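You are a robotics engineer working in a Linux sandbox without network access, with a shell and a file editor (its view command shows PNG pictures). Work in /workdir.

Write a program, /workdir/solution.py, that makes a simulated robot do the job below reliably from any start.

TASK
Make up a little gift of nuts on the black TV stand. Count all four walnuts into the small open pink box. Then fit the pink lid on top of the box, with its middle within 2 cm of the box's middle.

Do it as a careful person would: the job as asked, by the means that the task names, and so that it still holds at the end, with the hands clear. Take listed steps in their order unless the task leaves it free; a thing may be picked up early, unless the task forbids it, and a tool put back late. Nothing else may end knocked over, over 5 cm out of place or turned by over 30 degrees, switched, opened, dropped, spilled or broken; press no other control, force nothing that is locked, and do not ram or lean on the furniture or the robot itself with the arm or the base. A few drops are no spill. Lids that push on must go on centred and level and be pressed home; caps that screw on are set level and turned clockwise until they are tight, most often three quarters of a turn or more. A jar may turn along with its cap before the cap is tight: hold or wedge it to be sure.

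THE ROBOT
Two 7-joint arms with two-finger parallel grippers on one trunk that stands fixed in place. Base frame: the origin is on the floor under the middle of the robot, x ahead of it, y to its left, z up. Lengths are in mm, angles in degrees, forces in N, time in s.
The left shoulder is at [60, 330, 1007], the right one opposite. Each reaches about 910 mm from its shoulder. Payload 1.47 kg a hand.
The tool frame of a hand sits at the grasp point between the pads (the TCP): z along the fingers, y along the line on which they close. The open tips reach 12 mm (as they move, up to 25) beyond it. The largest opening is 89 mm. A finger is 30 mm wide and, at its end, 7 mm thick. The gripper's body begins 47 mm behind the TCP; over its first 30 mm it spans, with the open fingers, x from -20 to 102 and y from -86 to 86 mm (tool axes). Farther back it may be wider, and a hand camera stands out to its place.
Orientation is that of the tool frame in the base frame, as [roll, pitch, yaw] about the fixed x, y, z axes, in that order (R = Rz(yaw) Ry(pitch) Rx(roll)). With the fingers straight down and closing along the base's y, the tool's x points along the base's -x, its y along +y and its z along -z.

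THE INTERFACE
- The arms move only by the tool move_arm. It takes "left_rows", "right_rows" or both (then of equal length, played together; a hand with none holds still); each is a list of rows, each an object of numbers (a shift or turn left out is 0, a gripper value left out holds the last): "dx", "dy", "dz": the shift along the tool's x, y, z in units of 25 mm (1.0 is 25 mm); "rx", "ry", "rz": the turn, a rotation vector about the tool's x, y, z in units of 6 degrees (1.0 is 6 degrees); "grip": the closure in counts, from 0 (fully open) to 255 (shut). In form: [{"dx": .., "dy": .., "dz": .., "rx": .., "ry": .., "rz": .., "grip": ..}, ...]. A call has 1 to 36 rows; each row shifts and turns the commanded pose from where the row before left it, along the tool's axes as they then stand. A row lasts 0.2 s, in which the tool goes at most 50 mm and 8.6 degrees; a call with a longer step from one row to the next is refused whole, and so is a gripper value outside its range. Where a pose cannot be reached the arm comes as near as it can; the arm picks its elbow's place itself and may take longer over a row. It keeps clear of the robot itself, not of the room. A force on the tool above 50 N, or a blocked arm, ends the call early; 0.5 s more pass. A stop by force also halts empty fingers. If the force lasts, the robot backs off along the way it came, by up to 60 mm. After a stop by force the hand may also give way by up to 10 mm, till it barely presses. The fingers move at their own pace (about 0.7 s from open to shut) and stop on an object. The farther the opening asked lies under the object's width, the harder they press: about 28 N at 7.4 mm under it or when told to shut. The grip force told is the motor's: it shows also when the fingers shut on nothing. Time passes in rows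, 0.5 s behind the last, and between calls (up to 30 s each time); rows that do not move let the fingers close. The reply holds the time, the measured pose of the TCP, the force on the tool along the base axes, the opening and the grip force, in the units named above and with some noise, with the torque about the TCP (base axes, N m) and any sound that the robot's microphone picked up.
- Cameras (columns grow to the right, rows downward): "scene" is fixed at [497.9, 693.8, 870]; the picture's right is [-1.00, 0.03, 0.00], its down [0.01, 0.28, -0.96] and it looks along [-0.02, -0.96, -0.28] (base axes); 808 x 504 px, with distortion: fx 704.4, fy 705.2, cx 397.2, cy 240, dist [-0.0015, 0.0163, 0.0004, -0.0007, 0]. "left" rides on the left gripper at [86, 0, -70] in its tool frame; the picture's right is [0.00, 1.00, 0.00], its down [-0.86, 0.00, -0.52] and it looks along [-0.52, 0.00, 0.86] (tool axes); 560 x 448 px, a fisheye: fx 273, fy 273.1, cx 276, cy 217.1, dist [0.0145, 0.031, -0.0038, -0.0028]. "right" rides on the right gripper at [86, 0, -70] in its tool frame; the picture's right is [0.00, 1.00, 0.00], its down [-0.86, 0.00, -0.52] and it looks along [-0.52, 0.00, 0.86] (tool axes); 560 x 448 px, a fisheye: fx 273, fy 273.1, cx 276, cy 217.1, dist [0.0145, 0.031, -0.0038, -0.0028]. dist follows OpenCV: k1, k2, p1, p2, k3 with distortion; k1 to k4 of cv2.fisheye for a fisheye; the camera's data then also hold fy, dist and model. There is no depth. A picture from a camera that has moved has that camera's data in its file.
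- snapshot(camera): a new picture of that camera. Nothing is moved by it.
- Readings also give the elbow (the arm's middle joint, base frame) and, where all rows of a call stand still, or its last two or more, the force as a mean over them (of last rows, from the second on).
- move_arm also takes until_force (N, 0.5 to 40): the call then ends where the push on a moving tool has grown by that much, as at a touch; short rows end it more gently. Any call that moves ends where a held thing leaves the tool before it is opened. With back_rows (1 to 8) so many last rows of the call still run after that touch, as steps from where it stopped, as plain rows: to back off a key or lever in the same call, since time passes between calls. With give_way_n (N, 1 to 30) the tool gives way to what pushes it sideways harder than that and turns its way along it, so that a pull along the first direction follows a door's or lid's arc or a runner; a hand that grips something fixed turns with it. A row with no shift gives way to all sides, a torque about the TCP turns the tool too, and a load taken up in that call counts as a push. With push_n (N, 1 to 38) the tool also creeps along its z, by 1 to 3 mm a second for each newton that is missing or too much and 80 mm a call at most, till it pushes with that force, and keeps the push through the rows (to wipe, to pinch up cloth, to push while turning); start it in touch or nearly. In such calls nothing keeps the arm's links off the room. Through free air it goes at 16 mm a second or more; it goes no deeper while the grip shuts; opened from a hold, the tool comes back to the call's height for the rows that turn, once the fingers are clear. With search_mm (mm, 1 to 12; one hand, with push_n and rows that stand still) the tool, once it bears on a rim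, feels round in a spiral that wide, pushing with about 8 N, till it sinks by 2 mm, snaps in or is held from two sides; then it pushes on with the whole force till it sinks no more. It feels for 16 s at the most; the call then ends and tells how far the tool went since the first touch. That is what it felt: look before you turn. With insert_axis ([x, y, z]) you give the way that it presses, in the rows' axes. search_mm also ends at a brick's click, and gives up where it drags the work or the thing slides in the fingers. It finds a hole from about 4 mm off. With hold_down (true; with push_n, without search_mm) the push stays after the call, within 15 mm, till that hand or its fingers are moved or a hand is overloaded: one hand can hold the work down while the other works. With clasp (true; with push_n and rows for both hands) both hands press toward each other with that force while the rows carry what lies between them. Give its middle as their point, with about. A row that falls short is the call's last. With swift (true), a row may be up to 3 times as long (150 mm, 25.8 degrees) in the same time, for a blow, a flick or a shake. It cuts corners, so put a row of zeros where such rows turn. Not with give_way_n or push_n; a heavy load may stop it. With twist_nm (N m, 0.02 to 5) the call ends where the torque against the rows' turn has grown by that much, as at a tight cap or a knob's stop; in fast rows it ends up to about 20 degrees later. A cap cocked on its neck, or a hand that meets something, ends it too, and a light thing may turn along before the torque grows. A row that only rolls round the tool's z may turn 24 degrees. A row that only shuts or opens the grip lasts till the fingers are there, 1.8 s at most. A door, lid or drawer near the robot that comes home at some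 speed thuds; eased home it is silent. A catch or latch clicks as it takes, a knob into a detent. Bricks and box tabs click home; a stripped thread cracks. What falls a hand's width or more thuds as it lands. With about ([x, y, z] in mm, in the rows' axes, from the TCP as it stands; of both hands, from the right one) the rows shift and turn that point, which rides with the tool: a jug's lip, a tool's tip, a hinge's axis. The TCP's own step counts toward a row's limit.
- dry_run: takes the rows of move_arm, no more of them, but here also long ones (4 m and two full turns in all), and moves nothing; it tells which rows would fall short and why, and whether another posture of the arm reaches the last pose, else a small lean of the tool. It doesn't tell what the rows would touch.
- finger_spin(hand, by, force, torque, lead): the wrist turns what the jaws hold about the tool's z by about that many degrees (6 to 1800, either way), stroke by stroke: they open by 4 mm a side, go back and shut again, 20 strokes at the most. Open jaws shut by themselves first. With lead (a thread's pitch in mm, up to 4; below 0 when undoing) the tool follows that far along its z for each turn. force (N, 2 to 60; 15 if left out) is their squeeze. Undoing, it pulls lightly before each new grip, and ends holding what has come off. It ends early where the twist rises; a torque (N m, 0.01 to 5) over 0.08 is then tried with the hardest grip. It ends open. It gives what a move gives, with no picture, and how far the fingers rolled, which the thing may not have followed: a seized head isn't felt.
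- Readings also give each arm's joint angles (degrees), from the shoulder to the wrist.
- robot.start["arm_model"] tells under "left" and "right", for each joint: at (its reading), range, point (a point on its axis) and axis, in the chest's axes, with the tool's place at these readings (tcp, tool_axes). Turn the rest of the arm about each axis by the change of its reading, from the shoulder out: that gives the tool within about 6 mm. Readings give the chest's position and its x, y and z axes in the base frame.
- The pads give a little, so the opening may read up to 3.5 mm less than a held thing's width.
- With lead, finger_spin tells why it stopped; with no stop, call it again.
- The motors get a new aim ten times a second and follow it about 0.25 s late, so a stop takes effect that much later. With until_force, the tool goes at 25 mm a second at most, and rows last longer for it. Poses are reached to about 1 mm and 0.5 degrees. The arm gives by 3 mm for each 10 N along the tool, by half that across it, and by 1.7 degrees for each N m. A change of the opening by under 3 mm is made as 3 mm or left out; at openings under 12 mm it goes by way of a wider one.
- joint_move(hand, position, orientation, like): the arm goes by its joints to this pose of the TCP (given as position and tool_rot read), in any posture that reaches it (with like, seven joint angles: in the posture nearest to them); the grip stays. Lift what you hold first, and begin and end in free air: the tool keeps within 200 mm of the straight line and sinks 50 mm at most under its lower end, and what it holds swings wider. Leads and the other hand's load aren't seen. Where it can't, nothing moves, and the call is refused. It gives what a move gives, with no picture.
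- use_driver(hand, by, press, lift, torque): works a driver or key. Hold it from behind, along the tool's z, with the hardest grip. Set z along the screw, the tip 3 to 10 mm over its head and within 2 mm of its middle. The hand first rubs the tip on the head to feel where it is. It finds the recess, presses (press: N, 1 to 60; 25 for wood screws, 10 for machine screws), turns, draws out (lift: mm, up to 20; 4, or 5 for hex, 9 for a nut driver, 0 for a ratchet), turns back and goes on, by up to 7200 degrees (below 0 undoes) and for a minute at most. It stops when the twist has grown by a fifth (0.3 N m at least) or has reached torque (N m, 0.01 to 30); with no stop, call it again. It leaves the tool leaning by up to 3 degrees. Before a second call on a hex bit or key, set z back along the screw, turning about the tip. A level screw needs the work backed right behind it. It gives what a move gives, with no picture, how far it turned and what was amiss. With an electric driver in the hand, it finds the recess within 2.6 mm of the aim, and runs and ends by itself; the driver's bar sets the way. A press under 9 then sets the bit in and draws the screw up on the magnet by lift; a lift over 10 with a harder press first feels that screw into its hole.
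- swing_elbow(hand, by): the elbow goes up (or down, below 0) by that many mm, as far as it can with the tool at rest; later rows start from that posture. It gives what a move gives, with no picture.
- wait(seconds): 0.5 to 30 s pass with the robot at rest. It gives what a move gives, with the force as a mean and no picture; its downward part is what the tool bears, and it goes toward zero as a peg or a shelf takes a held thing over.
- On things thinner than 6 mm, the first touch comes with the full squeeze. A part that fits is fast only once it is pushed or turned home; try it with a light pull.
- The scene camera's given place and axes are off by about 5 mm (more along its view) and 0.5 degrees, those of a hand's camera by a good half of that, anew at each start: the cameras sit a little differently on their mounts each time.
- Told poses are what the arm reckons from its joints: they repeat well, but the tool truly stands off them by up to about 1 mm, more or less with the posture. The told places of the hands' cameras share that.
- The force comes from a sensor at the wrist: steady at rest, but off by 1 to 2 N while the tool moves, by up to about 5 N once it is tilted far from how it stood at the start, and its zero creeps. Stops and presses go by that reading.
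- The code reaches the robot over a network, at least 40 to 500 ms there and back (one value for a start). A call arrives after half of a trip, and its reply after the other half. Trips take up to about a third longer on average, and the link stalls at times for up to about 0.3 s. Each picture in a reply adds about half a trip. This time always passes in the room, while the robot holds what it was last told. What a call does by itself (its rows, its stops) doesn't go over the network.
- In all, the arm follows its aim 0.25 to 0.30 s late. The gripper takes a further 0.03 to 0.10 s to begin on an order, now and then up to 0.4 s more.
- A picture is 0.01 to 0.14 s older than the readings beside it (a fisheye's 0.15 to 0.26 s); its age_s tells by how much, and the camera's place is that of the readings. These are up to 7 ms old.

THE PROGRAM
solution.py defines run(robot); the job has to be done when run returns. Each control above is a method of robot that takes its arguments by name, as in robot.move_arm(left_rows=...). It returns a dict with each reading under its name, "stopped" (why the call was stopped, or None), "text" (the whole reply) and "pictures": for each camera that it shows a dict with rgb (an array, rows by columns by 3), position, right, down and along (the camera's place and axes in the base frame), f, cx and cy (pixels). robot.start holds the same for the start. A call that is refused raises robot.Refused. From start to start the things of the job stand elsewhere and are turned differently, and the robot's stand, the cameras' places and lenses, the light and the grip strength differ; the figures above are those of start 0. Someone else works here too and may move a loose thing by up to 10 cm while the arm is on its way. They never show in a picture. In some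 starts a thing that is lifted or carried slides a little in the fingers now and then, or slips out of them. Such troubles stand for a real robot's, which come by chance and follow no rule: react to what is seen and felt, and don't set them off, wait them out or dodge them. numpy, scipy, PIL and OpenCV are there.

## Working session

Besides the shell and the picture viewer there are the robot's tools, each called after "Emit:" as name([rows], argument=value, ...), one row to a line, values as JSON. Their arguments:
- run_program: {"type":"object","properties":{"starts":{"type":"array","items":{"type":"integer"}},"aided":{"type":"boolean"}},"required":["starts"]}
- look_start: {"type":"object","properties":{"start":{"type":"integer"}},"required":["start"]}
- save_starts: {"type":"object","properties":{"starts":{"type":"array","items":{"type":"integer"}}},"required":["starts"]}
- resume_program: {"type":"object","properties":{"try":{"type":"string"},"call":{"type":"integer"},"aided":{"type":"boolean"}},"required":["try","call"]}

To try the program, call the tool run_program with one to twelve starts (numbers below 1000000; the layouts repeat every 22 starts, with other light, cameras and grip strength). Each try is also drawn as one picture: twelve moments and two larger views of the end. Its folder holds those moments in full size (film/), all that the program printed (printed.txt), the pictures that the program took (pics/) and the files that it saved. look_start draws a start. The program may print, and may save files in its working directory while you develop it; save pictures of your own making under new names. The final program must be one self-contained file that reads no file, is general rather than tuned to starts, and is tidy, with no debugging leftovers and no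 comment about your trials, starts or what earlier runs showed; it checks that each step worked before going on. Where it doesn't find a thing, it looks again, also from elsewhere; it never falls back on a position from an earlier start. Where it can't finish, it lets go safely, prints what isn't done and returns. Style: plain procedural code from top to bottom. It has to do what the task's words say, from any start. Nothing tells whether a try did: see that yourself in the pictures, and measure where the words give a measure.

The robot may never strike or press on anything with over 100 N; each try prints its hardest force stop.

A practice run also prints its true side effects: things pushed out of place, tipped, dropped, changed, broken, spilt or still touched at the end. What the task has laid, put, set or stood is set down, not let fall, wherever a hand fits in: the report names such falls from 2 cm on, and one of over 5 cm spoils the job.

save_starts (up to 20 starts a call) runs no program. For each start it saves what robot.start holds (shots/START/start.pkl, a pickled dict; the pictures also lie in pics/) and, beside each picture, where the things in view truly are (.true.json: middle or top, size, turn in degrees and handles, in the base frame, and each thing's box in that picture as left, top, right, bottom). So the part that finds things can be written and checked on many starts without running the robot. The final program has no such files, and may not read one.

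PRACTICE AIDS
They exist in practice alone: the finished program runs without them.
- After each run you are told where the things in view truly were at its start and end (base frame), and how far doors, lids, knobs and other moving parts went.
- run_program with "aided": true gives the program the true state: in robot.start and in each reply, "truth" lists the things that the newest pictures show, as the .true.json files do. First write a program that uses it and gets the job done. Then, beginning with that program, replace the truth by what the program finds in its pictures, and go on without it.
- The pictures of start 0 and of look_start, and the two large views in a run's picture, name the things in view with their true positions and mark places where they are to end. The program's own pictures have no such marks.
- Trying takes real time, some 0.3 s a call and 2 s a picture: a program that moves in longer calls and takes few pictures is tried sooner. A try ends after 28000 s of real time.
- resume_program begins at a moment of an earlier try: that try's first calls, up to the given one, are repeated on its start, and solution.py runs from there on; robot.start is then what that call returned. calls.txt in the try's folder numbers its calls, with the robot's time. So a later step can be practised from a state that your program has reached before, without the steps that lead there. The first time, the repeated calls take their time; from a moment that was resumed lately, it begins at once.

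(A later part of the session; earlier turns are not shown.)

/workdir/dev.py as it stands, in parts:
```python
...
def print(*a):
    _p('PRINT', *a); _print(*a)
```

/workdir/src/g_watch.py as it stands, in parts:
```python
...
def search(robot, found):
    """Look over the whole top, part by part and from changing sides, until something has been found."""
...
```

```bash
cd /workdir && cat src/b_geometry.py; cat dev.py; cat hack_lid.py; sed -n 340,365p runs/024_start20/log.txt | cut -c1-260
```

```text
# ---------------------------------------------------------------- geometry

def pose(x=0.0, y=0.0, z=0.0, yaw=0.0, pitch=0.0, roll=0.0):
    """One pose, or many if the arguments are arrays."""
    values = np.stack(np.broadcast_arrays(x, y, z, roll, pitch, yaw), -1).astype(float)
    flat = values.reshape(-1, 6)
    out = np.tile(np.eye(4), (len(flat), 1, 1))
    out[:, :3, :3] = Rotation.from_euler("xyz", flat[:, 3:], degrees=True).as_matrix()
    out[:, :3, 3] = flat[:, :3]
    return out.reshape(values.shape[:-1] + (4, 4))


def inverse(frame):
    return np.linalg.inv(frame)


def apply(frame, points):
    """Points (..., n, 3) given in a frame (..., 4, 4), in the frame's parent."""
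    return np.asarray(points, float) @ np.swapaxes(frame[..., :3, :3], -1, -2) + frame[..., None, :3, 3]


def shifted(frame, offset):
    out = frame + np.zeros(np.shape(offset)[:-1] + (4, 4))
    out[..., :3, 3] += offset
    return out


def heading(frame):
    return np.degrees(np.arctan2(frame[..., 1, 0], frame[..., 0, 0]))


def lean(frame):
    return np.degrees(np.arccos(np.clip(frame[..., 2, 2], -1, 1)))


def norm(vectors):
    return np.linalg.norm(vectors, axis=-1)


def apart(first, second):
    """Level distance between two poses."""
    return norm(first[..., :2, 3] - second[..., :2, 3])


def wrap(angle, period=360.0):
    return (angle + period / 2) % period - period / 2


def combinations(*choices):
    return [axis.ravel().astype(float) for axis in np.meshgrid(*choices, indexing="ij")]


def inside_stand(points):
    """How far points lie inside the outline of the stand's top."""
    local = apply(inverse(world["stand"]), np.reshape(points, (-1, 3)))[:, None, :2]
    along = np.roll(STAND_OUTLINE, -1, 0) - STAND_OUTLINE
    inward = along[:, ::-1] * (1, -1) / norm(along)[:, None]
    return ((local - STAND_OUTLINE) * inward).sum(-1).min(-1).reshape(np.shape(points)[:-1])


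# ---------------------------------------------------------------- the arms

def set_up_arm(hand, start):
    """Keep the joint axes and the tool as they stand with all joints at zero."""
    model = start["arm_model"][hand]
    chest = np.array(start["chest position"], float)
    tool = np.eye(4)
    tool[:3, :3] = Rotation.from_matrix(np.array(model["tool_axes"], float).T).as_matrix()
    tool[:3, 3] = chest + model["tcp"]
    axes = np.array(model["axis"], float)
    world[hand] = {"points": chest + model["point"], "axes": axes / norm(axes)[:, None], "tool": tool,
                   "mount": np.zeros(6), "calibrated": False, "load": None, "parked": False, "park": None}
    _, tool, points, axes = forward(hand, -np.array([model["at"]], float))
    world[hand].update(points=points[0], axes=axes[0], tool=tool[0])


def forward(hand, joints):
    """Link motions, tool poses, and joint points and axes, for postures (n, 7)."""
    arm = world[hand]
    angles = np.radians(joints)[:, :, None, None]
    link = np.tile(np.eye(4), (len(joints), 1, 1))
    links = []
    for i, (point, axis) in enumerate(zip(arm["points"], arm["axes"])):
        cross = np.cross(np.eye(3), axis)
        step = np.tile(np.eye(4), (len(joints), 1, 1))
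        step[:, :3, :3] += np.sin(angles[:, i]) * cross + (1 - np.cos(angles[:, i])) * (cross @ cross)
        step[:, :3, 3] = point - step[:, :3, :3] @ point
        link = link @ step
        links.append(link)
    links = np.stack(links, 1)
    points = np.einsum("nijk,ik->nij", links[:, :, :3, :3], arm["points"]) + links[:, :, :3, 3]
    axes = np.einsum("nijk,ik->nij", links[:, :, :3, :3], arm["axes"])
    return links, link @ arm["tool"], points, axes


def reach(hand, goals, joints, steps):
    """Postures near the given ones that put the tool at the goals, and whether they do."""
    joints = np.array(joints, float)
    for _ in range(steps + 1):
        _, tool, points, axes = forward(hand, joints)
        turn = Rotation.from_matrix(goals[:, :3, :3] @ np.swapaxes(tool[:, :3, :3], 1, 2)).as_rotvec()
        error = np.concatenate([(goals[:, :3, 3] - tool[:, :3, 3]) / 200, turn], 1)
        rates = np.concatenate([np.cross(axes, tool[:, None, :3, 3] - points) / 200, axes], 2)
        weights = np.linalg.solve(np.swapaxes(rates, 1, 2) @ rates + 2e-3 * np.eye(6), error[:, :, None])
        change = np.degrees(rates @ weights)[:, :, 0]
        change /= np.maximum(1, np.abs(change[:, :6]).max(1) / 20)[:, None]
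        joints[:, :6] = np.clip(joints[:, :6] + change[:, :6], JOINT_LOW[:6], JOINT_HIGH[:6])
        joints[:, 6] = wrap(joints[:, 6] + change[:, 6])
    return joints, (norm(error) < 0.003) & (np.abs(joints[:, 6]) < JOINT_HIGH[6])


def first_guesses(hand, goals):
    """Rough postures for each goal, with the elbow swung in and out: (n, guesses, 7)."""
    way = goals[:, :3, 3] - 247 * goals[:, :3, 2] - world[hand]["points"][0]
    facing = -SIDE[hand] * np.degrees(np.arctan2(way[:, 1], way[:, 0]))
    guesses = [(-0.7 * swing, 55, swing, 95, -0.9 * swing, 40, 0) for swing in (-75, -45, -20, 0, 25, 55)]
    return np.array(guesses, float) + facing[:, None, None] * np.eye(7)[0]


def finger_root(gap):
    """Where along the tool's z a finger is hinged; its tip lies 61 mm farther on."""
    return -91 + np.sqrt(55 ** 2 - (gap / 2 - 9) ** 2)


def hand_balls(gap, load=None):
    """The hand at an opening, with what it holds, as balls in the tool frame."""
    root = finger_root(gap)
    swing = np.arctan2(root + 91, gap / 2 - 9) - np.radians(29.5)
    knuckle = np.array([0, 35 + 49 * np.cos(swing), -91 + 49 * np.sin(swing), 9])
    hinge = np.array([0, gap / 2 + 26, root, 8])
    finger = [(x, gap / 2 + 3.5, root + z, 4.5) for x in (-12, 0, 12) for z in (57, 48)]
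    finger += [(x, gap / 2 + y, root + z, 7.5) for x in (-9, 9) for y, z in ((5, 38), (6.5, 27), (11, 15), (19, 7))]
    finger = np.array(finger + [hinge, (hinge + knuckle) / 2, knuckle])
    return np.vstack([BODY_BALLS, finger, finger * (1, -1, 1, 1)] + ([] if load is None else [load]))


def arm_balls(hand, links):
    centres = world[hand]["points"][0] + ARM_BALLS[:, 1:4] * (1, SIDE[hand], 1)
    return apply(links[:, ARM_BALLS[:, 0].astype(int)], centres[:, None])[:, :, 0]


# ---------------------------------------------------------------- obstacles
# A solid is an upright prism: x, y, heading, half length, half width, rounding, bottom, top.

def block(frame, low, high, pad):
    middle = apply(frame, [np.add(low, high) / 2])[0]
    half = np.subtract(high, low) / 2
    return (*middle[:2], heading(frame), *half[:2], pad, middle[2] - half[2] - pad, middle[2] + half[2] + pad)


def column(point, radius, bottom, top):
    return (point[0], point[1], 0, 0, 0, radius, bottom, top)


def thing_block(frame, size, pad):
    return block(frame, (-size[0] / 2, -size[1] / 2, 0), (size[0] / 2, size[1] / 2, size[2]), pad)


def nut_column(nut):
    return column(nut["at"], NUT_RADIUS + 3, TOP, nut["at"][2] + 17)


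def tray_block(top):
    return block(world["tray"], (*-TRAY[:2] / 2, 0), (*TRAY[:2] / 2, top - TOP), 0)


def box_walls(frame):
    x, y = BOX[:2] / 2
    return [block(frame, (left, near, 0), (right, far, BOX[2]), 0) for left, near, right, far in
            ((-x, -y, x, WALL - y), (-x, y - WALL, x, y), (-x, -y, WALL - x, y), (x - WALL, -y, x, y))]


def furniture():
    """The room, the robot's trunk and the ornaments, each with a safety pad that grows if the arm meets something."""
    extra = world["caution"]
    television = world["stand"] @ pose(*TV_FACE)
    chimney = world["stand"] @ pose(*CHIMNEY_CORNER)
    solids = [block(television, (0, -520, TV_BOTTOM), (600, 620, 1500), 10 + extra),
              block(chimney, (0, 0, 0), (600, 1500, 2500), 15 + extra),
              block(chimney, (-105, 125, 0), (0, 1500, 1030), 15 + extra),
              block(chimney, (-85, 225, 0), (0, 1500, 1200), 15),
              block(chimney, (276, -1500, 0), (600, 0, 2500), 15),
              block(chimney, (-1500, -1500, 0), (600, -965, 2500), 0),
              block(np.eye(4), (-170, -455, 0), (172, 455, 740), 25)]
    for radius, bottom, top in ((BOWL_RADIUS, -10, 0), (125, -24, 0), (90, -100, 0), (60, -155, 0)):
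        solids.append(column(world["bowl"], radius + 3 + extra, BOWL_RIM + bottom - 2, BOWL_RIM + top + 3 + extra))
    if world["ball"] is not None:
        solids.append(column(world["ball"], BALL_RADIUS + 6, TOP, TOP + 68))
    return solids


def loose_things(without=()):
    solids = [nut_column(nut) for nut in world["nuts"] if not any(nut is other for other in without)]
    for name, size in (("box", BOX), ("lid", LID)):
        if world[name] is not None and not any(world[name] is other for other in without):
            solids.append(thing_block(world[name], size, 3))
    return solids


def other_arm(hand, parked=False):
    """The other arm, as it stands or as it will stand once parked."""
    other = HANDS[hand == "left"]
    if parked and world[other]["park"] is None:
        return []
    links, tool, _, _ = forward(other, (world[other]["park"]["joints"] if parked else joints_now(other))[None])
    balls = np.array([(0, 0, -243, 46), (0, 0, -170, 55), (0, 0, -80, 90), (92, 0, -80, 21), (0, 0, -10, 60)])
    centres = np.vstack([arm_balls(other, links)[0], apply(tool[0], balls[:, :3])])
    radii = np.concatenate([ARM_BALLS[:, 4], balls[:, 3]]) + 20
    solids = [column(centre, radius, centre[2] - radius, centre[2] + radius) for centre, radius in zip(centres, radii)]
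    return solids + [column(world[other]["points"][0], 85, 740, 1080)]


def clearance(centres, radii, solids):
    """The least gap, up to 60 mm, between each set of balls (..., n, 3) and the solids."""
    x, y, z = np.moveaxis(centres, -1, 0).astype(np.float32)
    least = np.full(x.shape, 200, np.float32)
    low, high = (extreme(np.reshape(centres, (-1, 3)), 0) for extreme in (np.min, np.max))
    for cx, cy, angle, length, width, rounding, bottom, top in np.array(solids, np.float32):
        spread = np.hypot(length, width) + rounding
        if np.maximum(low - (cx + spread, cy + spread, top), (cx - spread, cy - spread, bottom) - high).max() > 110:
            continue
        cos, sin = np.cos(np.radians(angle)), np.sin(np.radians(angle))
        u = np.abs((x - cx) * cos + (y - cy) * sin) - length
        v = np.abs((y - cy) * cos - (x - cx) * sin) - width
        level = np.sqrt(np.maximum(u, 0) ** 2 + np.maximum(v, 0) ** 2) + np.minimum(np.maximum(u, v), 0) - rounding
        upright = np.maximum(bottom - z, z - top)
        gap = np.sqrt(np.maximum(level, 0) ** 2 + np.maximum(upright, 0) ** 2)
        least = np.minimum(least, gap + np.minimum(np.maximum(level, upright), 0))
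    return np.minimum((least - radii).min(-1), 60)


def hand_clearance(hand, tools, balls, solids):
    """Room round the hand: to the solids, to its own shoulder and, fingers apart, to the stand's top."""
    centres = apply(tools, balls[:, :3])
    shoulder = column(world[hand]["points"][0], 110, 740, 1110)
    body = len(BODY_BALLS)
    over_top = (centres[..., :body, 2] - balls[:body, 3]).min(-1) - (TOP + 14)
    return np.minimum(clearance(centres, balls[:, 3], solids + [shoulder]), over_top)




# ======== development logging (not part of the final program)
import time as _time, pickle as _pickle, traceback as _tb
_log = open('log.txt', 'w')
np.set_printoptions(suppress=True, precision=1, linewidth=200)
_depth = [0]
def _p(*a):
    _log.write('%6.1f ' % world.get('reading', {}).get('time_s', 0) + '  ' * _depth[0] + ' '.join(map(str, a)) + '\n'); _log.flush()
def _f(fr):
    if fr is None: return 'None'
    e = Rotation.from_matrix(fr[:3, :3]).as_euler('xyz', degrees=True)
    return '(%.1f %.1f %.1f | y%.1f p%.1f r%.1f)' % (*fr[:3, 3], e[2], e[1], e[0])
def _truth(name):
    return [t for t in world['reading'].get('truth', []) if t['name'] == name]
def _ts(name):
    return ' TRUE ' + ' '.join('%s y%s t%s' % (t['centre'], t['yaw'], t['tilt']) for t in _truth(name)) if _truth(name) else ''
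def _wrap(name, before=None, after=None):
    fn = globals()[name]
    def w(*a, **k):
        if before: _p('>', name, before(*a, **k))
        _depth[0] += 1; t0 = _time.process_time()
        try: r = fn(*a, **k)
        except Exception as e:
            _depth[0] -= 1
            if before: _p('!', name, repr(e))
            if not isinstance(e, Trouble) and before: _p(_tb.format_exc())
            raise
        _depth[0] -= 1
        if after:
            s = after(r, *a, **k)
            if s is not None: _p('=', name, s, '[%.1fs]' % (_time.process_time() - t0) if _time.process_time() - t0 > 1 else '')
        return r
    globals()[name] = w
def _pl(p): return 'None' if p is None else '%s cost %.0f end %s' % (p['hand'], p['cost'], _f(p['poses'][-1]))
def _nuts():
    o = []
    for n in world['nuts']:
        T = [np.array(t['centre']) for t in _truth('walnut')]
        o.append(str(n['at']) + ('d%s' % min((n['at'] - t for t in T), key=norm) if T else ''))
    return ' '.join(o)
for _n in ('calibrate', 'survey', 'box_nut', 'lay_lid', 'examine_lid', 'park'):
    _wrap(_n, lambda r, h, *a: h if _n else '') if _n != 'park' else None
for _n in ('shift_next_nut', 'slide_box', 'drag_lid', 'put_lid_on', 'close_box', 'search', 'put_down', 'take_lid'):
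    _wrap(_n, lambda *a: '')
_wrap('push_down', lambda r, h, f, d: '%s %.1f' % (f, d), lambda r, *a: r)
_wrap('press_lid', lambda *a: '', lambda r, *a: r)
_wrap('pick_nut', lambda r, n, p: '%s seat %s %s' % (n['at'], p['seat'], _pl(p)))
_wrap('get_bearings', None, lambda *a: 'stand %s bowl %s ball %s box %s lid %s tray %s nuts %s' % (_f(world['stand']), world['bowl'], world['ball'], _f(world['box']), _f(world['lid']), _f(world['tray']), _nuts()))
_wrap('calibrate', None, lambda r, robot, h: 'mount %s box %s %s' % (np.round(world[h]['mount'], 2).tolist(), _f(world['box']), _ts('bead box')))
_wrap('survey', None, lambda *a: 'bowl %s %s tray %s %s nuts %s' % (world['bowl'], _ts('pedestal bowl'), _f(world['tray']), _ts('tablet case'), _nuts()))
_wrap('track', None, lambda r, v, n, *a: '%s %s %s%s' % (n, r, _f(world[n]), _ts('bead box' if n == 'box' else 'bead box lid')))
_wrap('track_nuts', None, lambda r, v: _nuts() + ' inbox %d' % sum(through_opening(camera_frame(v)[:3, 3], ray) for ray, _ in nut_rays(v)))
_wrap('measure_hold', None, lambda r, v, h: '%s lid %s %s' % (_f(r), _f(None if r is None else v['tool'] @ r), _ts('bead box lid')))
_wrap('examine_lid', None, lambda r, *a: '%s %s %s box%s' % (r, _f(world['lid']), _ts('bead box lid'), _ts('bead box')))
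_wrap('approach', lambda r, p, why: why + ' ' + _pl(p))
_wrap('plan_route', None, lambda r, h, g, s: '%s legs %d room %.0f' % (h, len(r), judge_routes(h, np.vstack([joints_now(h), r])[None], s, 20)[1].min()))
_wrap('nut_share', None, lambda r, *a: '%.2f' % r)
_wrap('fit_block', None, lambda r, v, f, size, free, *a: ('%d views share %.2f worst %.2f doubt %.2f' % (len(v), r['share'], r['worst'], r['doubt'])) if len(v) > 1 or free is not FLAT else None)
_wrap('set_gap', None, lambda r, robot, h, g: '%.0f -> %.1f' % (g, r))
_wrap('move', None, lambda r, robot, h, poses, *a, **k: '%s %s want %s at %s F %s gap %.1f %s' % (r, k.get('until_force', ''), poses[-1][:3, 3], _f(tool_now(h)), world['reading'][h + '_wrist_force'], gap_now(h), (world['reading'].get('stopped') or '')[:90]))
_views = []
def _keep(r, robot, h):
    _views.append(_pickle.dumps({k: v for k, v in world.items() if k not in ('reading', 'views')} | {'reading': {k: v for k, v in world['reading'].items() if k != 'pictures'}}))
    _pickle.dump(_views, open('worlds.pkl', 'wb'))
    return '#%d %s' % (len(_views) - 1, _f(r['tool']))
_wrap('look', None, _keep)
_note = note
def note(reply):
    for line in reply.get('text', '').split('\n'):
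        if 'leant' in line or 'sound' in line.lower() or 'heard' in line.lower() or 'microphone' in line.lower(): _p('SOUND', line[:200])
    return _note(reply)
_print = print
def print(*a):
    _p('PRINT', *a); _print(*a)

_st = dict(n=0, at=None, drops=0)
_hr = np.random.default_rng()
def _maybe(robot, hand, where):
    if world[hand]["load"] is None or len(world[hand]["load"]) < 2 or _st["drops"] >= DROPS: return
    if _st["at"] is None: _st["at"], _st["n"] = _hr.integers(0, 7), 0
    _st["n"] += 1
    if _st["n"] > _st["at"]:
        _st["at"] = None; _st["drops"] += 1
        t = tool_now(hand); set_gap(robot, hand, OPEN); robot.wait(seconds=0.5); set_gap(robot, hand, 0)
        r = robot.snapshot(camera="scene"); r2 = robot.snapshot(camera=hand); _views.extend([b"", b""])
        T = {x["name"]: x for q in (r, r2) for x in q.get("truth", [])}
        L = T.get("bead box lid", {})
        print("DROP", where, "off box %.0f" % apart(t, world["box"]), "z %.0f" % t[2, 3], "inside %.0f" % inside_stand(t[:3, 3]), "-> lid", L.get("centre"), "tilt", L.get("tilt"), "box tilt", T.get("bead box", {}).get("tilt"))
        check_load(hand)
_gj, _mv = go_by_joints, move
def go_by_joints(robot, hand, *a):
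    _gj(robot, hand, *a); _maybe(robot, hand, "leg")
def move(robot, hand, poses, *a, **k):
    r = _mv(robot, hand, poses, *a, **k)
    if tool_now(hand)[2, 3] > TOP + 45: _maybe(robot, hand, "move")
    return r
_ns = next_step
def next_step(robot):
    if world["boxed"] < 4:
        h = "left"
        calibrate(robot, h); survey(robot, h); world["boxed"] = 4
    for n in world["nuts"]: n["tried"] = [0]
    _ns(robot)
 458.9     > examine_lid left
 458.9       > approach have a look left cost 3 end (483.2 206.4 613.5 | y80.0 p-30.0 r180.0)
 458.9         = plan_route left legs 1 room 16 
 462.4       = look #45 (483.3 206.3 613.4 | y80.0 p-30.0 r180.0) 
 462.4       > approach have a look left cost 18 end (483.2 244.5 621.4 | y160.0 p0.0 r180.0)
 462.4         = plan_route left legs 1 room 40 
 468.1       = look #46 (482.8 244.1 621.7 | y159.8 p-0.3 r-180.0) 
 468.1       = fit_block 2 views share 0.87 worst 0.00 doubt 0.22 
 468.1   = examine_lid True (489.0 243.6 536.8 | y119.5 p-1.0 r1.5)  TRUE [489.0, 243.0, 544.0] y-60.0 t180 box TRUE [488.0, 236.0, 498.0] y-60.0 t0 
 468.1   > press_lid 
 468.1     > approach press the lid home left cost 4 end (455.7 251.3 567.4 | y134.8 p-10.0 r180.0)
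 468.1       = plan_route left legs 1 room 33 
 472.4     = set_gap 16 -> 16.8 
 475.4     = move True 3 want [455.7 251.3 563.4] at (455.0 251.4 578.4 | y134.6 p-9.9 r179.9) F [-0.5, -0.2, 0.0] gap 16.8 stopped in row 11 (left hand): the force on the tool changed by as much as was asked; the  
 475.4     > push_down 37 16.0
 477.0       = move False  want [455.  251.4 573.4] at (457.1 251.3 575.7 | y135.0 p-10.0 r180.0) F [-0.6, 1.0, 4.5] gap 16.4  
 478.6       = move False  want [455.  251.4 570.7] at (457.3 250.8 574.0 | y135.1 p-9.8 r179.8) F [0.3, 0.6, 10.3] gap 16.8  
 480.2       = move False  want [455.  251.4 569. ] at (456.9 253.1 572.3 | y135.3 p-9.9 r179.5) F [0.9, 2.4, 18.8] gap 16.8  
 482.4       = move False  want [455.  251.4 567.3] at (457.7 253.2 571.8 | y135.5 p-10.1 r179.0) F [2.1, 5.1, 26.5] gap 14.0  
 484.1       = move True  want [455.  251.4 566.8] at (456.8 250.6 569.5 | y135.1 p-10.1 r179.7) F [-0.7, -0.1, 3.3] gap 16.0 stopped in row 3 (left hand): the force on the tool passed its limit at 130 N (the reading 
 484.1     = push_down True 
 486.3     = move False  want [456.8 250.6 609.5] at (455.7 250.2 609.0 | y135.1 p-10.1 r179.6) F [-0.4, 0.0, -0.3] gap 16.0  
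 486.3   = press_lid True 
 486.3     > examine_lid left
 486.3       > approach have a look left cost 3 end (482.7 207.9 613.2 | y80.0 p-30.0 r180.0)
 486.3         = plan_route left legs 4 room 26 
```

```bash
cd /workdir && ls runs/024_start20 | head -20; grep -n "130" runs/024_start20/calls.txt | head; grep -c . runs/024_start20/calls.txt; grep -h "passed its limit" runs/*/log.txt | cut -c1-230 | head -20; sed -n 322,340p runs/024_start20/log.txt | cut -c1-220
```

```text
calls.txt
film
film.png
log.txt
pics
printed.txt
solution.py
worlds.pkl
76:76 130.0 s move_arm
130:130 221.5 s joint_move
398
 484.1       = move True  want [455.  251.4 566.8] at (456.8 250.6 569.5 | y135.1 p-10.1 r179.7) F [-0.7, -0.1, 3.3] gap 16.0 stopped in row 3 (left hand): the force on the tool passed its limit at 130 N (the reading 
 435.6       = look #43 (514.8 191.4 580.3 | y120.1 p-10.2 r179.9) 
 435.6       = track box True (487.7 240.8 460.0 | y119.8 p-0.0 r-0.0) TRUE [488.0, 240.0, 498.0] y-60.0 t0 
 437.9       = look #44 (514.7 191.4 580.2 | y120.1 p-10.2 r179.9) 
 437.9         = fit_block 1 views share 1.00 worst 1.00 doubt 0.20 
 437.9       = measure_hold (-4.1 0.6 24.4 | y0.2 p-10.1 r180.0) lid (515.1 192.0 555.5 | y119.9 p-0.1 r-0.1)  TRUE [514.0, 192.0, 563.0] y-60.0 t180 
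 442.6       = move False 4 want [489.4 248.4 574.1] at (490.2 248.4 574.8 | y119.4 p-5.9 r-175.8) F [-0.5, -0.5, -0.4] gap 80.0  
 445.6       = move True 3 want [489.4 248.4 562.6] at (489.2 249.3 566.0 | y119.3 p-6.1 r-176.0) F [-0.8, 0.0, 0.1] gap 80.0 stopped in row 10 (left hand): the force on the tool changed by as much as was asked; the  
 447.9       = move True 5 want [486.4 237.5 562.6] at (488.1 244.9 565.9 | y119.2 p-6.2 r-176.1) F [-0.6, 0.1, 2.5] gap 80.0 stopped in row 7 (left hand): the force on the tool changed by as much as was asked; the c 
 450.1       = move True 5 want [485.8 234.9 557.2] at (488.2 243.5 564.0 | y119.6 p-7.9 r-177.5) F [-0.5, 0.3, 0.2] gap 80.0 stopped in row 6 (left hand): the force on the tool changed by as much as was asked; the c 
 450.1       > push_down 12 20.3
 451.7         = move False  want [488.2 243.5 559. ] at (490.3 243.9 562.5 | y119.7 p-8.3 r-178.1) F [-1.5, -0.7, 8.9] gap 80.0  
 453.1         = move False  want [488.2 243.5 560.9] at (489.6 243.3 561.5 | y119.7 p-8.1 r-178.4) F [-0.9, -0.1, 9.7] gap 80.0  
 454.3         = move False  want [488.2 243.5 560. ] at (489.1 243.0 561.3 | y119.7 p-7.9 r-178.6) F [-0.3, -1.0, 12.0] gap 80.0  
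 455.7         = move False  want [493.5 242.7 566.7] at (489.5 243.0 561.8 | y119.6 p-7.9 r-177.7) F [-1.3, 0.4, 2.3] gap 80.0  
 455.7       = push_down True 
 457.1       = set_gap 89 -> 88.8 
 458.9       = move False  want [489.  243.2 588.7] at (488.9 243.2 588.6 | y119.6 p-7.9 r-177.7) F [-0.5, -0.1, -0.4] gap 88.8  
 458.9 > close_box 
 458.9     > examine_lid left
```

```bash
cd /workdir && cat t21.py resume.py sheet.py build.py ed.py; ls runs | tail -30
```

```text
from ds import *
ims=[]
for a in sys.argv[1:]:
    d,i=a.split(':'); v,p=load(glob.glob('runs/'+d+'*')[0],int(i)); ims.append(draw(v,p,label=a))
sheet(ims,2,.75)
"""resume.py RUN look_index body-file : solution.py that goes on from that look with the world restored"""
import sys,pickle,base64,zlib,subprocess,glob
d=glob.glob('runs/'+sys.argv[1])[0]; i=int(sys.argv[2])
W=pickle.loads(pickle.load(open(d+'/worlds.pkl','rb'))[i]); W.pop('reading')
calls=[l.split()[0] for l in open(d+'/calls.txt') if 'snapshot' in l]
subprocess.run([sys.executable,'build.py'],stdout=subprocess.DEVNULL)
body=open(sys.argv[3]).read() if len(sys.argv)>3 else 'def body(robot):\n    _run(robot)\n'
open('solution.py','a').write('''
_run = run
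def get_bearings(robot): pass
def run(robot):
    import base64, zlib
    world.update(dict(caution=0, views=[]) | _pickle.loads(zlib.decompress(base64.b64decode(%r))), reading=dict(robot.start))
    note(robot.wait(seconds=0.5))
    body(robot)
'''%base64.b64encode(zlib.compress(pickle.dumps(W))).decode()+body)
print('call',calls[i])
import sys,glob
from grid import grid
run=sys.argv[1]; cols=int(sys.argv[2]); sc=float(sys.argv[3])
d=glob.glob(f'runs/{run}*')[0]
fs=[f for f in sorted(glob.glob(d+'/pics/*.png'),key=lambda f:int(f.split('/')[-1].split('_')[0])) if not f.split('/')[-1].startswith('000')]
idx=[]
for a in sys.argv[4:]:
    idx+=list(range(int(a.split('-')[0]),int(a.split('-')[1])+1)) if '-' in a else [int(a)]
grid([fs[i] for i in idx if i<len(fs)],cols,'m1.png',sc)
import sys,glob
s='\n\n'.join(open(f).read().rstrip('\n')+'\n' for f in sorted(glob.glob('src/*.py')))
if 'final' not in sys.argv: s+=open('dev.py').read()
open('solution.py','w').write(s); compile(s,'solution.py','exec'); print(len(s.split('\n')),'lines')
def sub(f,a,b,n=1):
    f=f if '/' in f or f.endswith('.py') else [x for x in __import__('glob').glob('src/'+f+'_*.py')][0]
    s=open(f).read(); assert s.count(a)>=1,(f,a); open(f,'w').write(s.replace(a,b) if n==0 else s.replace(a,b,n))
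015_start104
016_start104
016_start110
017_start104
017_start110
017_start134
017_start135
017_start139
017_start140
017_start144
017_start147
017_start148
017_start150
018_start104
018_start148
019_start148
020_start148
021_start148
022_start148
023_start148
024_start1
024_start11
024_start14
024_start17
024_start19
024_start20
024_start4
024_start5
024_start6
024_start9
```

```bash
cd /workdir && python t21.py 024_start20:45 024_start20:46 024_start20:47 024_start20:48 && sed -n 365,398p runs/024_start20/log.txt | cut -c1-200
```

```text
 486.3         = plan_route left legs 4 room 26 
 493.9       = set_gap 89 -> 88.8 
 495.3       = look #47 (483.0 208.1 613.4 | y80.2 p-30.1 r179.8) 
 495.3       > approach have a look left cost 18 end (482.7 245.9 621.1 | y160.0 p0.0 r180.0)
 495.3         = plan_route left legs 1 room 40 
 501.0       = look #48 (483.0 246.3 620.7 | y160.0 p-0.1 r179.9) 
 501.0       = fit_block 2 views share 0.94 worst 0.77 doubt 0.23 
 501.0   = examine_lid True (482.3 245.2 536.4 | y124.8 p-1.0 r1.9)  TRUE [482.0, 245.0, 544.0] y-55.0 t180 box TRUE [487.0, 235.0, 498.0] y-60.0 t0 
 501.0   > press_lid 
 501.0     > approach press the lid home left cost 3 end (455.7 246.6 567.4 | y134.8 p-10.0 r180.0)
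 501.0       = plan_route left legs 1 room 33 
 505.7     = set_gap 16 -> 16.4 
 509.5     = move True 3 want [455.7 246.6 563.4] at (455.8 246.8 569.2 | y134.7 p-9.8 r-179.7) F [-0.6, 0.3, 1.4] gap 16.4 stopped in row 14 (left hand): the force on the tool changed by as much as w
 509.5     > push_down 37 6.8
 511.1       = move False  want [455.8 246.8 564.2] at (456.2 246.5 568.6 | y134.6 p-9.8 r-179.4) F [-4.0, 0.7, 14.0] gap 16.8  
 512.6       = move False  want [455.8 246.8 563.6] at (456.6 246.6 568.4 | y134.6 p-9.8 r-179.1) F [-5.7, 1.1, 23.5] gap 16.8  
 514.2       = move False  want [455.8 246.8 563.4] at (456.9 246.8 568.1 | y134.5 p-9.7 r-178.7) F [-8.3, 1.9, 36.2] gap 16.8  
 515.4       = move False  want [455.8 246.8 566.6] at (457.1 246.8 568.1 | y134.5 p-9.6 r-178.7) F [-8.1, 3.1, 40.3] gap 17.2  
 517.2       = move False  want [460.7 246.3 583.5] at (457.0 246.3 568.9 | y134.7 p-9.9 r-179.5) F [-1.6, 0.3, 4.2] gap 16.4  
 517.2     = push_down True 
 519.4     = move False  want [457.  246.3 608.9] at (457.4 245.6 608.0 | y134.7 p-9.8 r-179.8) F [-0.6, 0.0, -0.5] gap 16.4  
 519.4   = press_lid True 
 519.4     > examine_lid left
 519.4       > approach have a look left cost 3 end (488.6 209.4 612.7 | y100.0 p-30.0 r180.0)
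 519.4         = plan_route left legs 4 room 25 
 527.0       = set_gap 89 -> 88.4 
 528.5       = look #49 (488.5 209.1 612.9 | y100.1 p-30.0 r179.8) 
 528.5       > approach have a look left cost 19 end (475.6 245.2 620.7 | y180.0 p0.0 r180.0)
 528.5         = plan_route left legs 1 room 39 
 534.6       = look #50 (475.6 245.0 620.8 | y-180.0 p0.0 r-179.9) 
 534.6       = fit_block 2 views share 0.92 worst 0.60 doubt 0.20 
 534.6   = examine_lid True (481.3 243.5 537.0 | y126.0 p-0.4 r1.5)  TRUE [481.0, 243.0, 544.0] y-54.0 t180 box TRUE [487.0, 235.0, 498.0] y-60.0 t0 
 534.6   > put_lid_on 
 534.6     > take_lid 
```

View /workdir/m1.png

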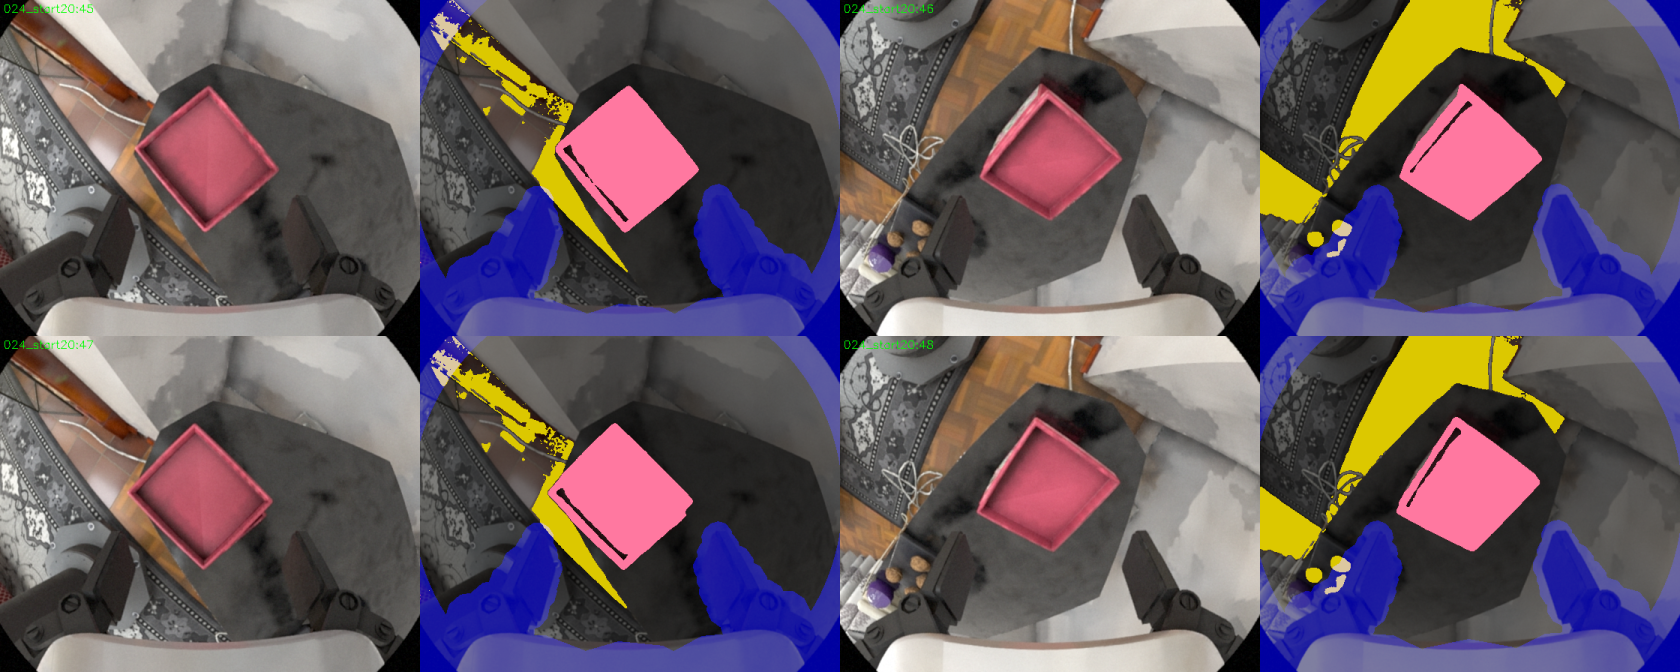

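```bash
cd /workdir && grep -n "lay_lid" -A32 runs/017_start139/log.txt | cut -c1-200 | sed -n 1,48p
```

```text
214: 306.9   > lay_lid left
215- 308.0     = look #32 (638.2 162.7 550.5 | y55.6 p-20.0 r179.9) 
216- 308.0       = fit_block 1 views share 0.93 worst 0.75 doubt 0.22 
217- 308.0     = measure_hold (-5.5 0.3 22.8 | y-0.1 p-20.4 r-179.9) lid (640.0 164.7 527.2 | y55.6 p0.4 r-0.0)  TRUE [640.0, 164.0, 535.0] y55.0 t0 
218- 308.0     > approach lay the lid on the box left cost 9 end (486.9 194.4 547.3 | y45.6 p-20.4 r179.9)
219- 308.0       = plan_route left legs 4 room 15 
220- 315.1     = look #33 (448.5 149.2 579.9 | y45.7 p-20.3 r-179.9) 
221- 315.1     = track box True (489.0 191.7 460.0 | y45.6 p-0.0 r-0.0) TRUE [489.0, 191.0, 498.0] y46.0 t0 
222- 316.7     = look #34 (448.5 149.2 579.8 | y45.7 p-20.4 r-179.9) 
223- 316.7       = fit_block 1 views share 0.96 worst 1.00 doubt 0.25 
224- 316.7     = measure_hold (-7.3 -0.2 25.7 | y0.1 p-20.3 r-179.7) lid (449.8 150.9 553.1 | y45.6 p-0.1 r0.4)  TRUE [450.0, 151.0, 561.0] y46.0 t0 
225- 320.8     = move False 4 want [487.6 181.7 575.9] at (487.1 182.4 576.1 | y44.3 p-24.2 r-176.4) F [0.3, 0.7, -1.0] gap 80.1  
226- 323.8     = move True 3 want [487.6 181.7 564.4] at (488.6 181.8 564.8 | y44.4 p-24.6 r-175.9) F [0.2, 0.5, -0.4] gap 80.1 stopped in row 10 (left hand): the force on the tool changed by as much 
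227- 326.5     = move False 5 want [487.4 193.  564.4] at (486.2 192.2 565.2 | y44.3 p-24.1 r-175.9) F [1.4, -0.8, 1.8] gap 80.1  
228- 328.6     = move False 5 want [487.5 195.9 559.2] at (487.3 197.7 559.8 | y46.0 p-20.3 r-179.9) F [-0.6, 0.7, 3.1] gap 80.1  
229- 328.6     > push_down 12 14.1
230- 329.9       = move False  want [487.3 197.7 554.8] at (487.8 196.5 556.7 | y46.0 p-20.3 r180.0) F [-1.4, -0.6, 7.8] gap 80.1  
231- 331.1       = move False  want [487.3 197.7 553.1] at (488.0 196.7 556.6 | y45.9 p-20.1 r180.0) F [-3.0, -1.9, 14.4] gap 80.1  
232- 332.2       = move False  want [489.2 194.5 562.1] at (488.2 196.7 556.7 | y45.9 p-20.1 r-179.9) F [-1.0, 0.8, 4.4] gap 80.1  
233- 332.2     = push_down True 
234- 333.7     = set_gap 89 -> 88.9 
235- 335.2     = move False  want [487.8 196.7 584.6] at (487.7 195.8 582.9 | y45.9 p-20.1 r180.0) F [0.8, 0.3, -1.1] gap 88.9  
236- 335.2 > close_box 
237- 335.2     > examine_lid left
238- 335.2       > approach have a look left cost 5 end (461.5 174.9 606.4 | y40.0 p-30.0 r180.0)
239- 335.2         = plan_route left legs 1 room 18 
240- 337.6       = look #35 (461.8 175.2 606.4 | y40.3 p-29.9 r179.9) 
241- 337.6       > approach have a look left cost 19 end (483.1 200.6 614.3 | y160.0 p0.0 r180.0)
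242- 337.6         = plan_route left legs 4 room 36 
243- 345.1       = look #36 (482.9 200.2 614.2 | y160.0 p0.0 r179.9) 
244- 345.1       = fit_block 2 views share 0.88 worst 0.08 doubt 0.18 
245- 345.1   = examine_lid True (490.7 199.5 530.0 | y46.1 p-8.6 r0.4)  TRUE [490.0, 198.0, 538.0] y46.0 t9 box TRUE [491.0, 200.0, 498.0] y47.0 t0 
246- 345.1   > put_lid_on 
```

```bash
cd /workdir && for d in runs/01[0-7]_*; do l=$(grep -m1 "= examine_lid" $d/log.txt 2>/dev/null| cut -c24-170); [ -n "$l" ] && echo "${d:5} $l"; done | awk '{print $1,$5,$7,$8,$9,$13,$14,$15}' | column -c 200
```

```text
bash: column: command not found
```

```bash
cd /workdir && cat > t31.py <<'E'
import glob,re,sys
for d in sorted(glob.glob('runs/'+sys.argv[1])):
    try: L=open(d+'/log.txt').read().split('\n')
    except: continue
    i=[k for k,l in enumerate(L) if '= examine_lid' in l]
    if not i: continue
    holds=[re.search(r'measure_hold \(([^|]*)\| y\S+ p(\S+)',l) for l in L[:i[0]] if '= measure_hold' in l]
    m=re.search(r'examine_lid (\w+) \(\S+ \S+ (\S+) \| y\S+ p(\S+) r(\S+)\)',L[i[0]])
    g=[l for l in L[:i[0]] if '= move' in l]
    stops=''.join('T' if '= move True' in l else 'f' for l in g if re.search(r'move \w+ [345] ',l))[-4:]
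    print(d[5:].replace('_start',':'), m.groups()[1:] if m else None, stops, len(i), [' '.join(h.groups()) for h in holds[-2:]])
E
python t31.py '01[0-7]_*'
```

```text
010:3 ('528.6', '0.9', '-0.6') ffff 2 ['-12.1 0.5 23.7  -45.1', '-12.3 0.5 24.2  -44.6']
011:0 ('526.2', '-0.1', '0.1') ffff 14 ['-1.6 0.5 19.6  -0.2', '-1.5 0.3 19.1  0.0']
011:11 ('531.2', '0.2', '0.2') ffff 2 ['-5.7 -0.5 22.6  -19.3', '-5.7 -0.8 22.6  -19.6']
011:2 ('531.0', '0.4', '-0.1') ffff 20 ['-8.9 -0.4 23.4  -37.2', '-9.3 -0.3 23.3  -36.9']
012:1 ('529.0', '0.1', '0.3') ffff 2 ['-8.1 -0.2 23.4  -28.4', '-8.3 0.2 23.5  -28.3']
012:4 ('527.8', '0.1', '-0.6') ffff 2 ['-7.6 0.2 24.1  -29.2', '-8.9 0.7 25.7  -31.1']
012:5 ('528.4', '-0.2', '-0.2') ffff 2 ['-8.4 0.8 23.6  -28.9', '-10.2 0.6 25.5  -29.6']
012:6 ('524.2', '-0.6', '-0.6') ffff 2 ['-2.0 0.1 19.1  0.2', '-2.0 0.1 19.1  0.2']
012:7 ('531.1', '-0.7', '0.2') ffff 2 ['-6.2 -0.3 23.0  -18.8', '-8.6 -0.4 27.9  -23.4']
012:8 ('530.1', '-0.9', '0.1') ffff 3 ['-9.3 0.6 24.7  -36.9', '-9.6 -0.1 23.8  -37.1']
012:9 ('529.3', '-0.3', '0.4') ffff 2 ['-8.0 0.6 23.4  -29.0', '-7.8 0.9 23.6  -28.7']
013:10 ('524.0', '0.1', '-0.2') ffff 2 ['-5.7 -0.3 22.7  -19.9', '-5.9 -0.2 22.6  -19.5']
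013:12 ('524.8', '0.1', '-1.5') ffff 2 ['-9.1 0.1 22.9  -29.0', '-9.1 0.4 23.2  -29.0']
013:13 ('524.6', '-0.4', '0.3') ffff 2 ['-10.3 0.6 24.4  -37.3', '-10.6 0.5 23.9  -37.1']
013:14 ('524.7', '-0.1', '-0.1') ffff 2 ['-1.7 0.4 21.0  -10.0', '-1.6 0.9 21.4  -9.7']
013:15 ('524.3', '-0.3', '-0.0') ffff 2 ['-5.8 0.5 23.0  -19.9', '-5.8 0.1 23.4  -19.3']
013:16 ('525.0', '-0.3', '0.6') ffff 2 ['-8.5 1.0 24.0  -29.3', '-8.6 1.0 24.1  -29.4']
013:17 ('525.0', '1.0', '-1.2') ffff 2 ['-6.3 -0.2 22.4  -19.7', '-6.5 0.3 22.2  -19.5']
013:18 ('525.5', '-2.2', '-0.1') ffff 2 ['3.6 0.4 35.1  -36.5', '2.9 -0.0 35.9  -39.3']
013:19 ('528.4', '0.0', '-0.4') ffff 2 ['-8.8 -0.3 22.8  -28.7', '-8.6 -0.5 23.0  -28.7']
013:20 ('524.8', '-0.1', '1.1') ffff 2 ['-8.3 -0.3 23.2  -28.9', '-9.8 0.4 26.0  -31.1']
013:21 ('530.6', '-0.3', '0.5') ffff 2 ['10.6 -0.1 28.3  -19.5', '10.6 -0.3 28.3  -19.7']
013:4 ('524.5', '-0.5', '0.1') ffff 2 ['-8.3 0.7 23.9  -29.4', '-8.3 0.3 23.7  -29.0']
014:101 ('528.2', '-0.6', '0.2') ffff 2 ['-9.5 -0.5 24.3  -37.0', '-9.6 -0.1 24.2  -37.1']
014:102 ('528.6', '-0.7', '0.0') ffff 2 ['-11.1 0.6 25.5  -30.8', '-13.3 0.8 27.5  -34.8']
014:103 ('529.5', '0.6', '-0.8') ffff 2 ['-7.6 0.3 22.6  -19.6', '-8.9 -0.2 27.3  -20.5']
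014:105 ('524.7', '-0.2', '-1.2') ffff 2 ['-3.2 0.4 20.1  -9.8', '-4.1 -0.2 20.3  -9.3']
014:106 ('527.7', '-4.7', '0.6') ffff 2 ['3.9 0.4 35.1  -36.5', '4.3 0.0 35.5  -35.9']
014:107 ('524.6', '0.6', '-0.4') ffff 2 ['-9.0 -0.7 23.2  -28.5', '-8.8 -0.1 23.6  -28.6']
014:108 ('524.4', '0.3', '-0.5') ffff 2 ['-8.3 -0.1 23.3  -28.8', '-7.3 0.1 24.0  -28.8']
014:109 ('525.2', '-0.6', '0.4') ffff 2 ['12.1 0.9 27.9  -20.2', '12.2 0.9 27.8  -20.2']
014:111 ('524.9', '-0.2', '-1.3') ffff 2 ['-8.2 0.8 23.2  -29.4', '-8.5 0.2 22.5  -29.4']
014:112 ('524.5', '-0.3', '1.2') ffff 2 ['-9.5 0.1 23.3  -37.2', '-9.8 0.2 23.4  -36.8']
017:104 ('529.9', '-1.1', '0.3') ffff 2 ['-8.0 -0.1 23.6  -28.7', '-8.1 -0.5 24.3  -29.9']
017:110 ('524.3', '-0.9', '-1.4') ffff 2 ['-1.0 0.1 18.4  0.2', '-1.1 -0.5 18.1  0.4']
017:134 ('524.4', '-0.7', '-1.2') ffff 2 ['-9.0 0.7 23.6  -37.1', '-9.4 0.8 23.5  -37.0']
017:135 ('528.6', '0.1', '-0.7') ffff 2 ['-12.1 0.9 24.5  -45.0', '-11.9 1.1 24.4  -44.9']
017:139 ('530.0', '-8.6', '0.4') fTff 1 ['-5.5 0.3 22.8  -20.4', '-7.3 -0.2 25.7  -20.3']
017:140 ('527.9', '-4.2', '-0.4') ffff 2 ['5.0 0.6 35.2  -36.8', '5.2 -0.0 35.3  -36.8']
017:144 ('530.8', '-0.3', '0.1') ffff 2 ['-8.2 -0.2 24.0  -28.4', '-8.1 0.1 24.0  -29.0']
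017:148 ('524.9', '0.1', '0.2') ffff 2 ['-13.4 0.4 23.6  -52.9', '-13.1 -0.0 23.5  -53.5']
017:150 ('535.0', '-8.4', '9.9') fffT 3 ['4.1 0.1 34.2  -36.5', '3.6 -0.3 33.9  -36.5']
```

```bash
cd /workdir && cat ds.py lib.py; grep -c "t180" runs/024*/log.txt
```

```text
import glob,pickle,json,sys,copy,numpy as np
from PIL import Image
exec('\n'.join(open(f).read() for f in sorted(glob.glob('src/*.py'))))
np.set_printoptions(suppress=True,precision=1,linewidth=200)
def files(d): return [f for f in sorted(glob.glob(d+'/pics/*.png'),key=lambda f:int(f.split('/')[-1].split('_')[0])) if not f.split('/')[-1].startswith('000')]
_W={}; __all__=None; del __all__
def load(d,i):
    if d not in _W: _W[d]=(pickle.load(open(d+'/worlds.pkl','rb')),files(d))
    W,F=_W[d]; world.clear(); world.update(dict(caution=0,views=[])|pickle.loads(W[i])); f=F[i]
    p=json.load(open(f[:-4]+'.json')); p['rgb']=np.array(Image.open(f).convert('RGB'))
    return make_view(f[:-4].split('_')[-1],p),p
def count(d): return len(pickle.load(open(d+'/worlds.pkl','rb')))
def truth(name): return [t for t in world['reading'].get('truth',[]) if t['name']==name]
def tpose(name):
    t=truth({'box':'bead box','lid':'bead box lid'}[name])
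    return pose(*t[0]['centre'][:2],t[0]['centre'][2]-t[0]['size'][2]/2,t[0]['yaw']) if t else None
def draw(view,p,frame=None,size=None,label=''):
    im=(255*(p['rgb']/255.)**.8).astype(np.uint8); m=(im*.5).astype(np.uint8); m[view['pink']]=(255,120,160); m[view['tan']]=(220,200,0); m[view['free']==0,2]=160
    if frame is not None:
        for q in project(view,apply(frame,block_edges(size,10)[0])): cv2.circle(m,tuple(q.astype(int).tolist()),1,(0,255,255),-1)
        tr=trace_outline(view,frame,size,3,None)
        for q in tr[1][tr[3]]: cv2.circle(m,tuple(q.astype(int).tolist()),1,(0,255,0),-1)
    cv2.putText(im,label,(4,16),0,.5,(0,255,0),1)
    return np.hstack([im,m])
def sheet(ims,cols=2,scale=.85):
    ims=ims+[ims[0]*0]*(-len(ims)%cols); o=np.vstack([np.hstack(ims[i:i+cols]) for i in range(0,len(ims),cols)])
    Image.fromarray(cv2.resize(o,None,fx=scale,fy=scale,interpolation=cv2.INTER_AREA)).save('m1.png')
import pickle,json,numpy as np,cv2
from scipy.spatial.transform import Rotation as Rot
def load(s): return pickle.load(open(f'shots/{s}/start.pkl','rb'))
def truth(s):
    T={}
    for c in ['scene','left','right']:
        for t in json.load(open(f'shots/{s}/pics/000_{c}.true.json'))['things']:
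            T[(t['name'],tuple(t['centre']))]=t
    out={}
    for k in sorted(T): out.setdefault(k[0],[]).append(T[k])
    return out
def axes(p):
    A=np.array([p['right'],p['down'],p['along']],float)
    u,_,v=np.linalg.svd(A); return u@v
def project(p,P):
    P=np.asarray(P,float); c=(P-np.asarray(p['position']))@axes(p).T
    x,y,z=c[...,0],c[...,1],c[...,2]; k=p['dist']
    if p['model']=='fisheye':
        r=np.hypot(x,y)+1e-9; t=np.arctan2(r,z); t2=t*t
        s=t*(1+t2*(k[0]+t2*(k[1]+t2*(k[2]+t2*k[3]))))/r
        u,v=x*s,y*s
        u=np.where(t>1.45,1e4,u)
    else:
        z=np.maximum(z,1e-3);a,b=x/z,y/z; r2=a*a+b*b; s=1+r2*(k[0]+r2*(k[1]+r2*k[4]))
        u=a*s+2*k[2]*a*b+k[3]*(r2+2*a*a); v=b*s+k[2]*(r2+2*b*b)+2*k[3]*a*b
    return np.stack([p['cx']+p['f']*u,p['cy']+p['fy']*v],-1)
def rays(p,uv):
    uv=np.asarray(uv,float); a=(uv[...,0]-p['cx'])/p['f']; b=(uv[...,1]-p['cy'])/p['fy']; k=p['dist']
    if p['model']=='fisheye':
        rd=np.hypot(a,b)+1e-9; t=rd.copy()
        for _ in range(12):
            t2=t*t; t=rd/(1+t2*(k[0]+t2*(k[1]+t2*(k[2]+t2*k[3]))))
        d=np.stack([a/rd*np.sin(t),b/rd*np.sin(t),np.cos(t)],-1)
    else:
        x,y=a.copy(),b.copy()
        for _ in range(8):
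            r2=x*x+y*y; s=1+r2*(k[0]+r2*(k[1]+r2*k[4]))
            x,y=(a-2*k[2]*x*y-k[3]*(r2+2*x*x))/s,(b-k[2]*(r2+2*y*y)-2*k[3]*x*y)/s
        d=np.stack([x,y,np.ones_like(x)],-1); d/=np.linalg.norm(d,axis=-1,keepdims=True)
    return d@axes(p)
def hit(p,uv,z):
    d=rays(p,uv); o=np.asarray(p['position']); return o+d*((z-o[2])/d[...,2])[...,None]
def room(s):
    "base<-room transform (room = start 0 base)"
    b=truth(s%22)['pedestal bowl'][0]; R=Rot.from_euler('z',b['yaw']+114,degrees=True).as_matrix()
    t=np.array(b['centre'])-R@np.array([487,-420,537.]); return R,t
def inroom(s,p):
    R,t=room(s); q=dict(p); q['position']=R.T@(np.array(p['position'])-t)
    for k in ['right','down','along']: q[k]=R.T@np.array(p[k])
    return q
def ortho(p,z,x0,x1,y0,y1,mm=1.):
    xs=np.arange(x1,x0,-mm); ys=np.arange(y1,y0,-mm)
    X,Y=np.meshgrid(xs,ys,indexing='ij'); uv=project(p,np.stack([X,Y,np.full_like(X,z)],-1)).astype(np.float32)
    return cv2.remap(p['rgb'],uv[...,0],uv[...,1],cv2.INTER_LINEAR)
import glob as _g
from PIL import Image
def pic(run,name):
    f=_g.glob(f'runs/{run}_*/pics/{name}*.png')[0] if '/' not in name else name
    p=json.load(open(f[:-4]+'.json')); p['rgb']=np.array(Image.open(f).convert('RGB'))
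    for k in('position','right','down','along','dist'): p[k]=np.array(p[k],float)
    return p
runs/024_start1/log.txt:0
runs/024_start11/log.txt:0
runs/024_start14/log.txt:3
runs/024_start17/log.txt:95
runs/024_start19/log.txt:0
runs/024_start20/log.txt:27
runs/024_start4/log.txt:0
runs/024_start5/log.txt:19
runs/024_start6/log.txt:0
runs/024_start9/log.txt:0
```

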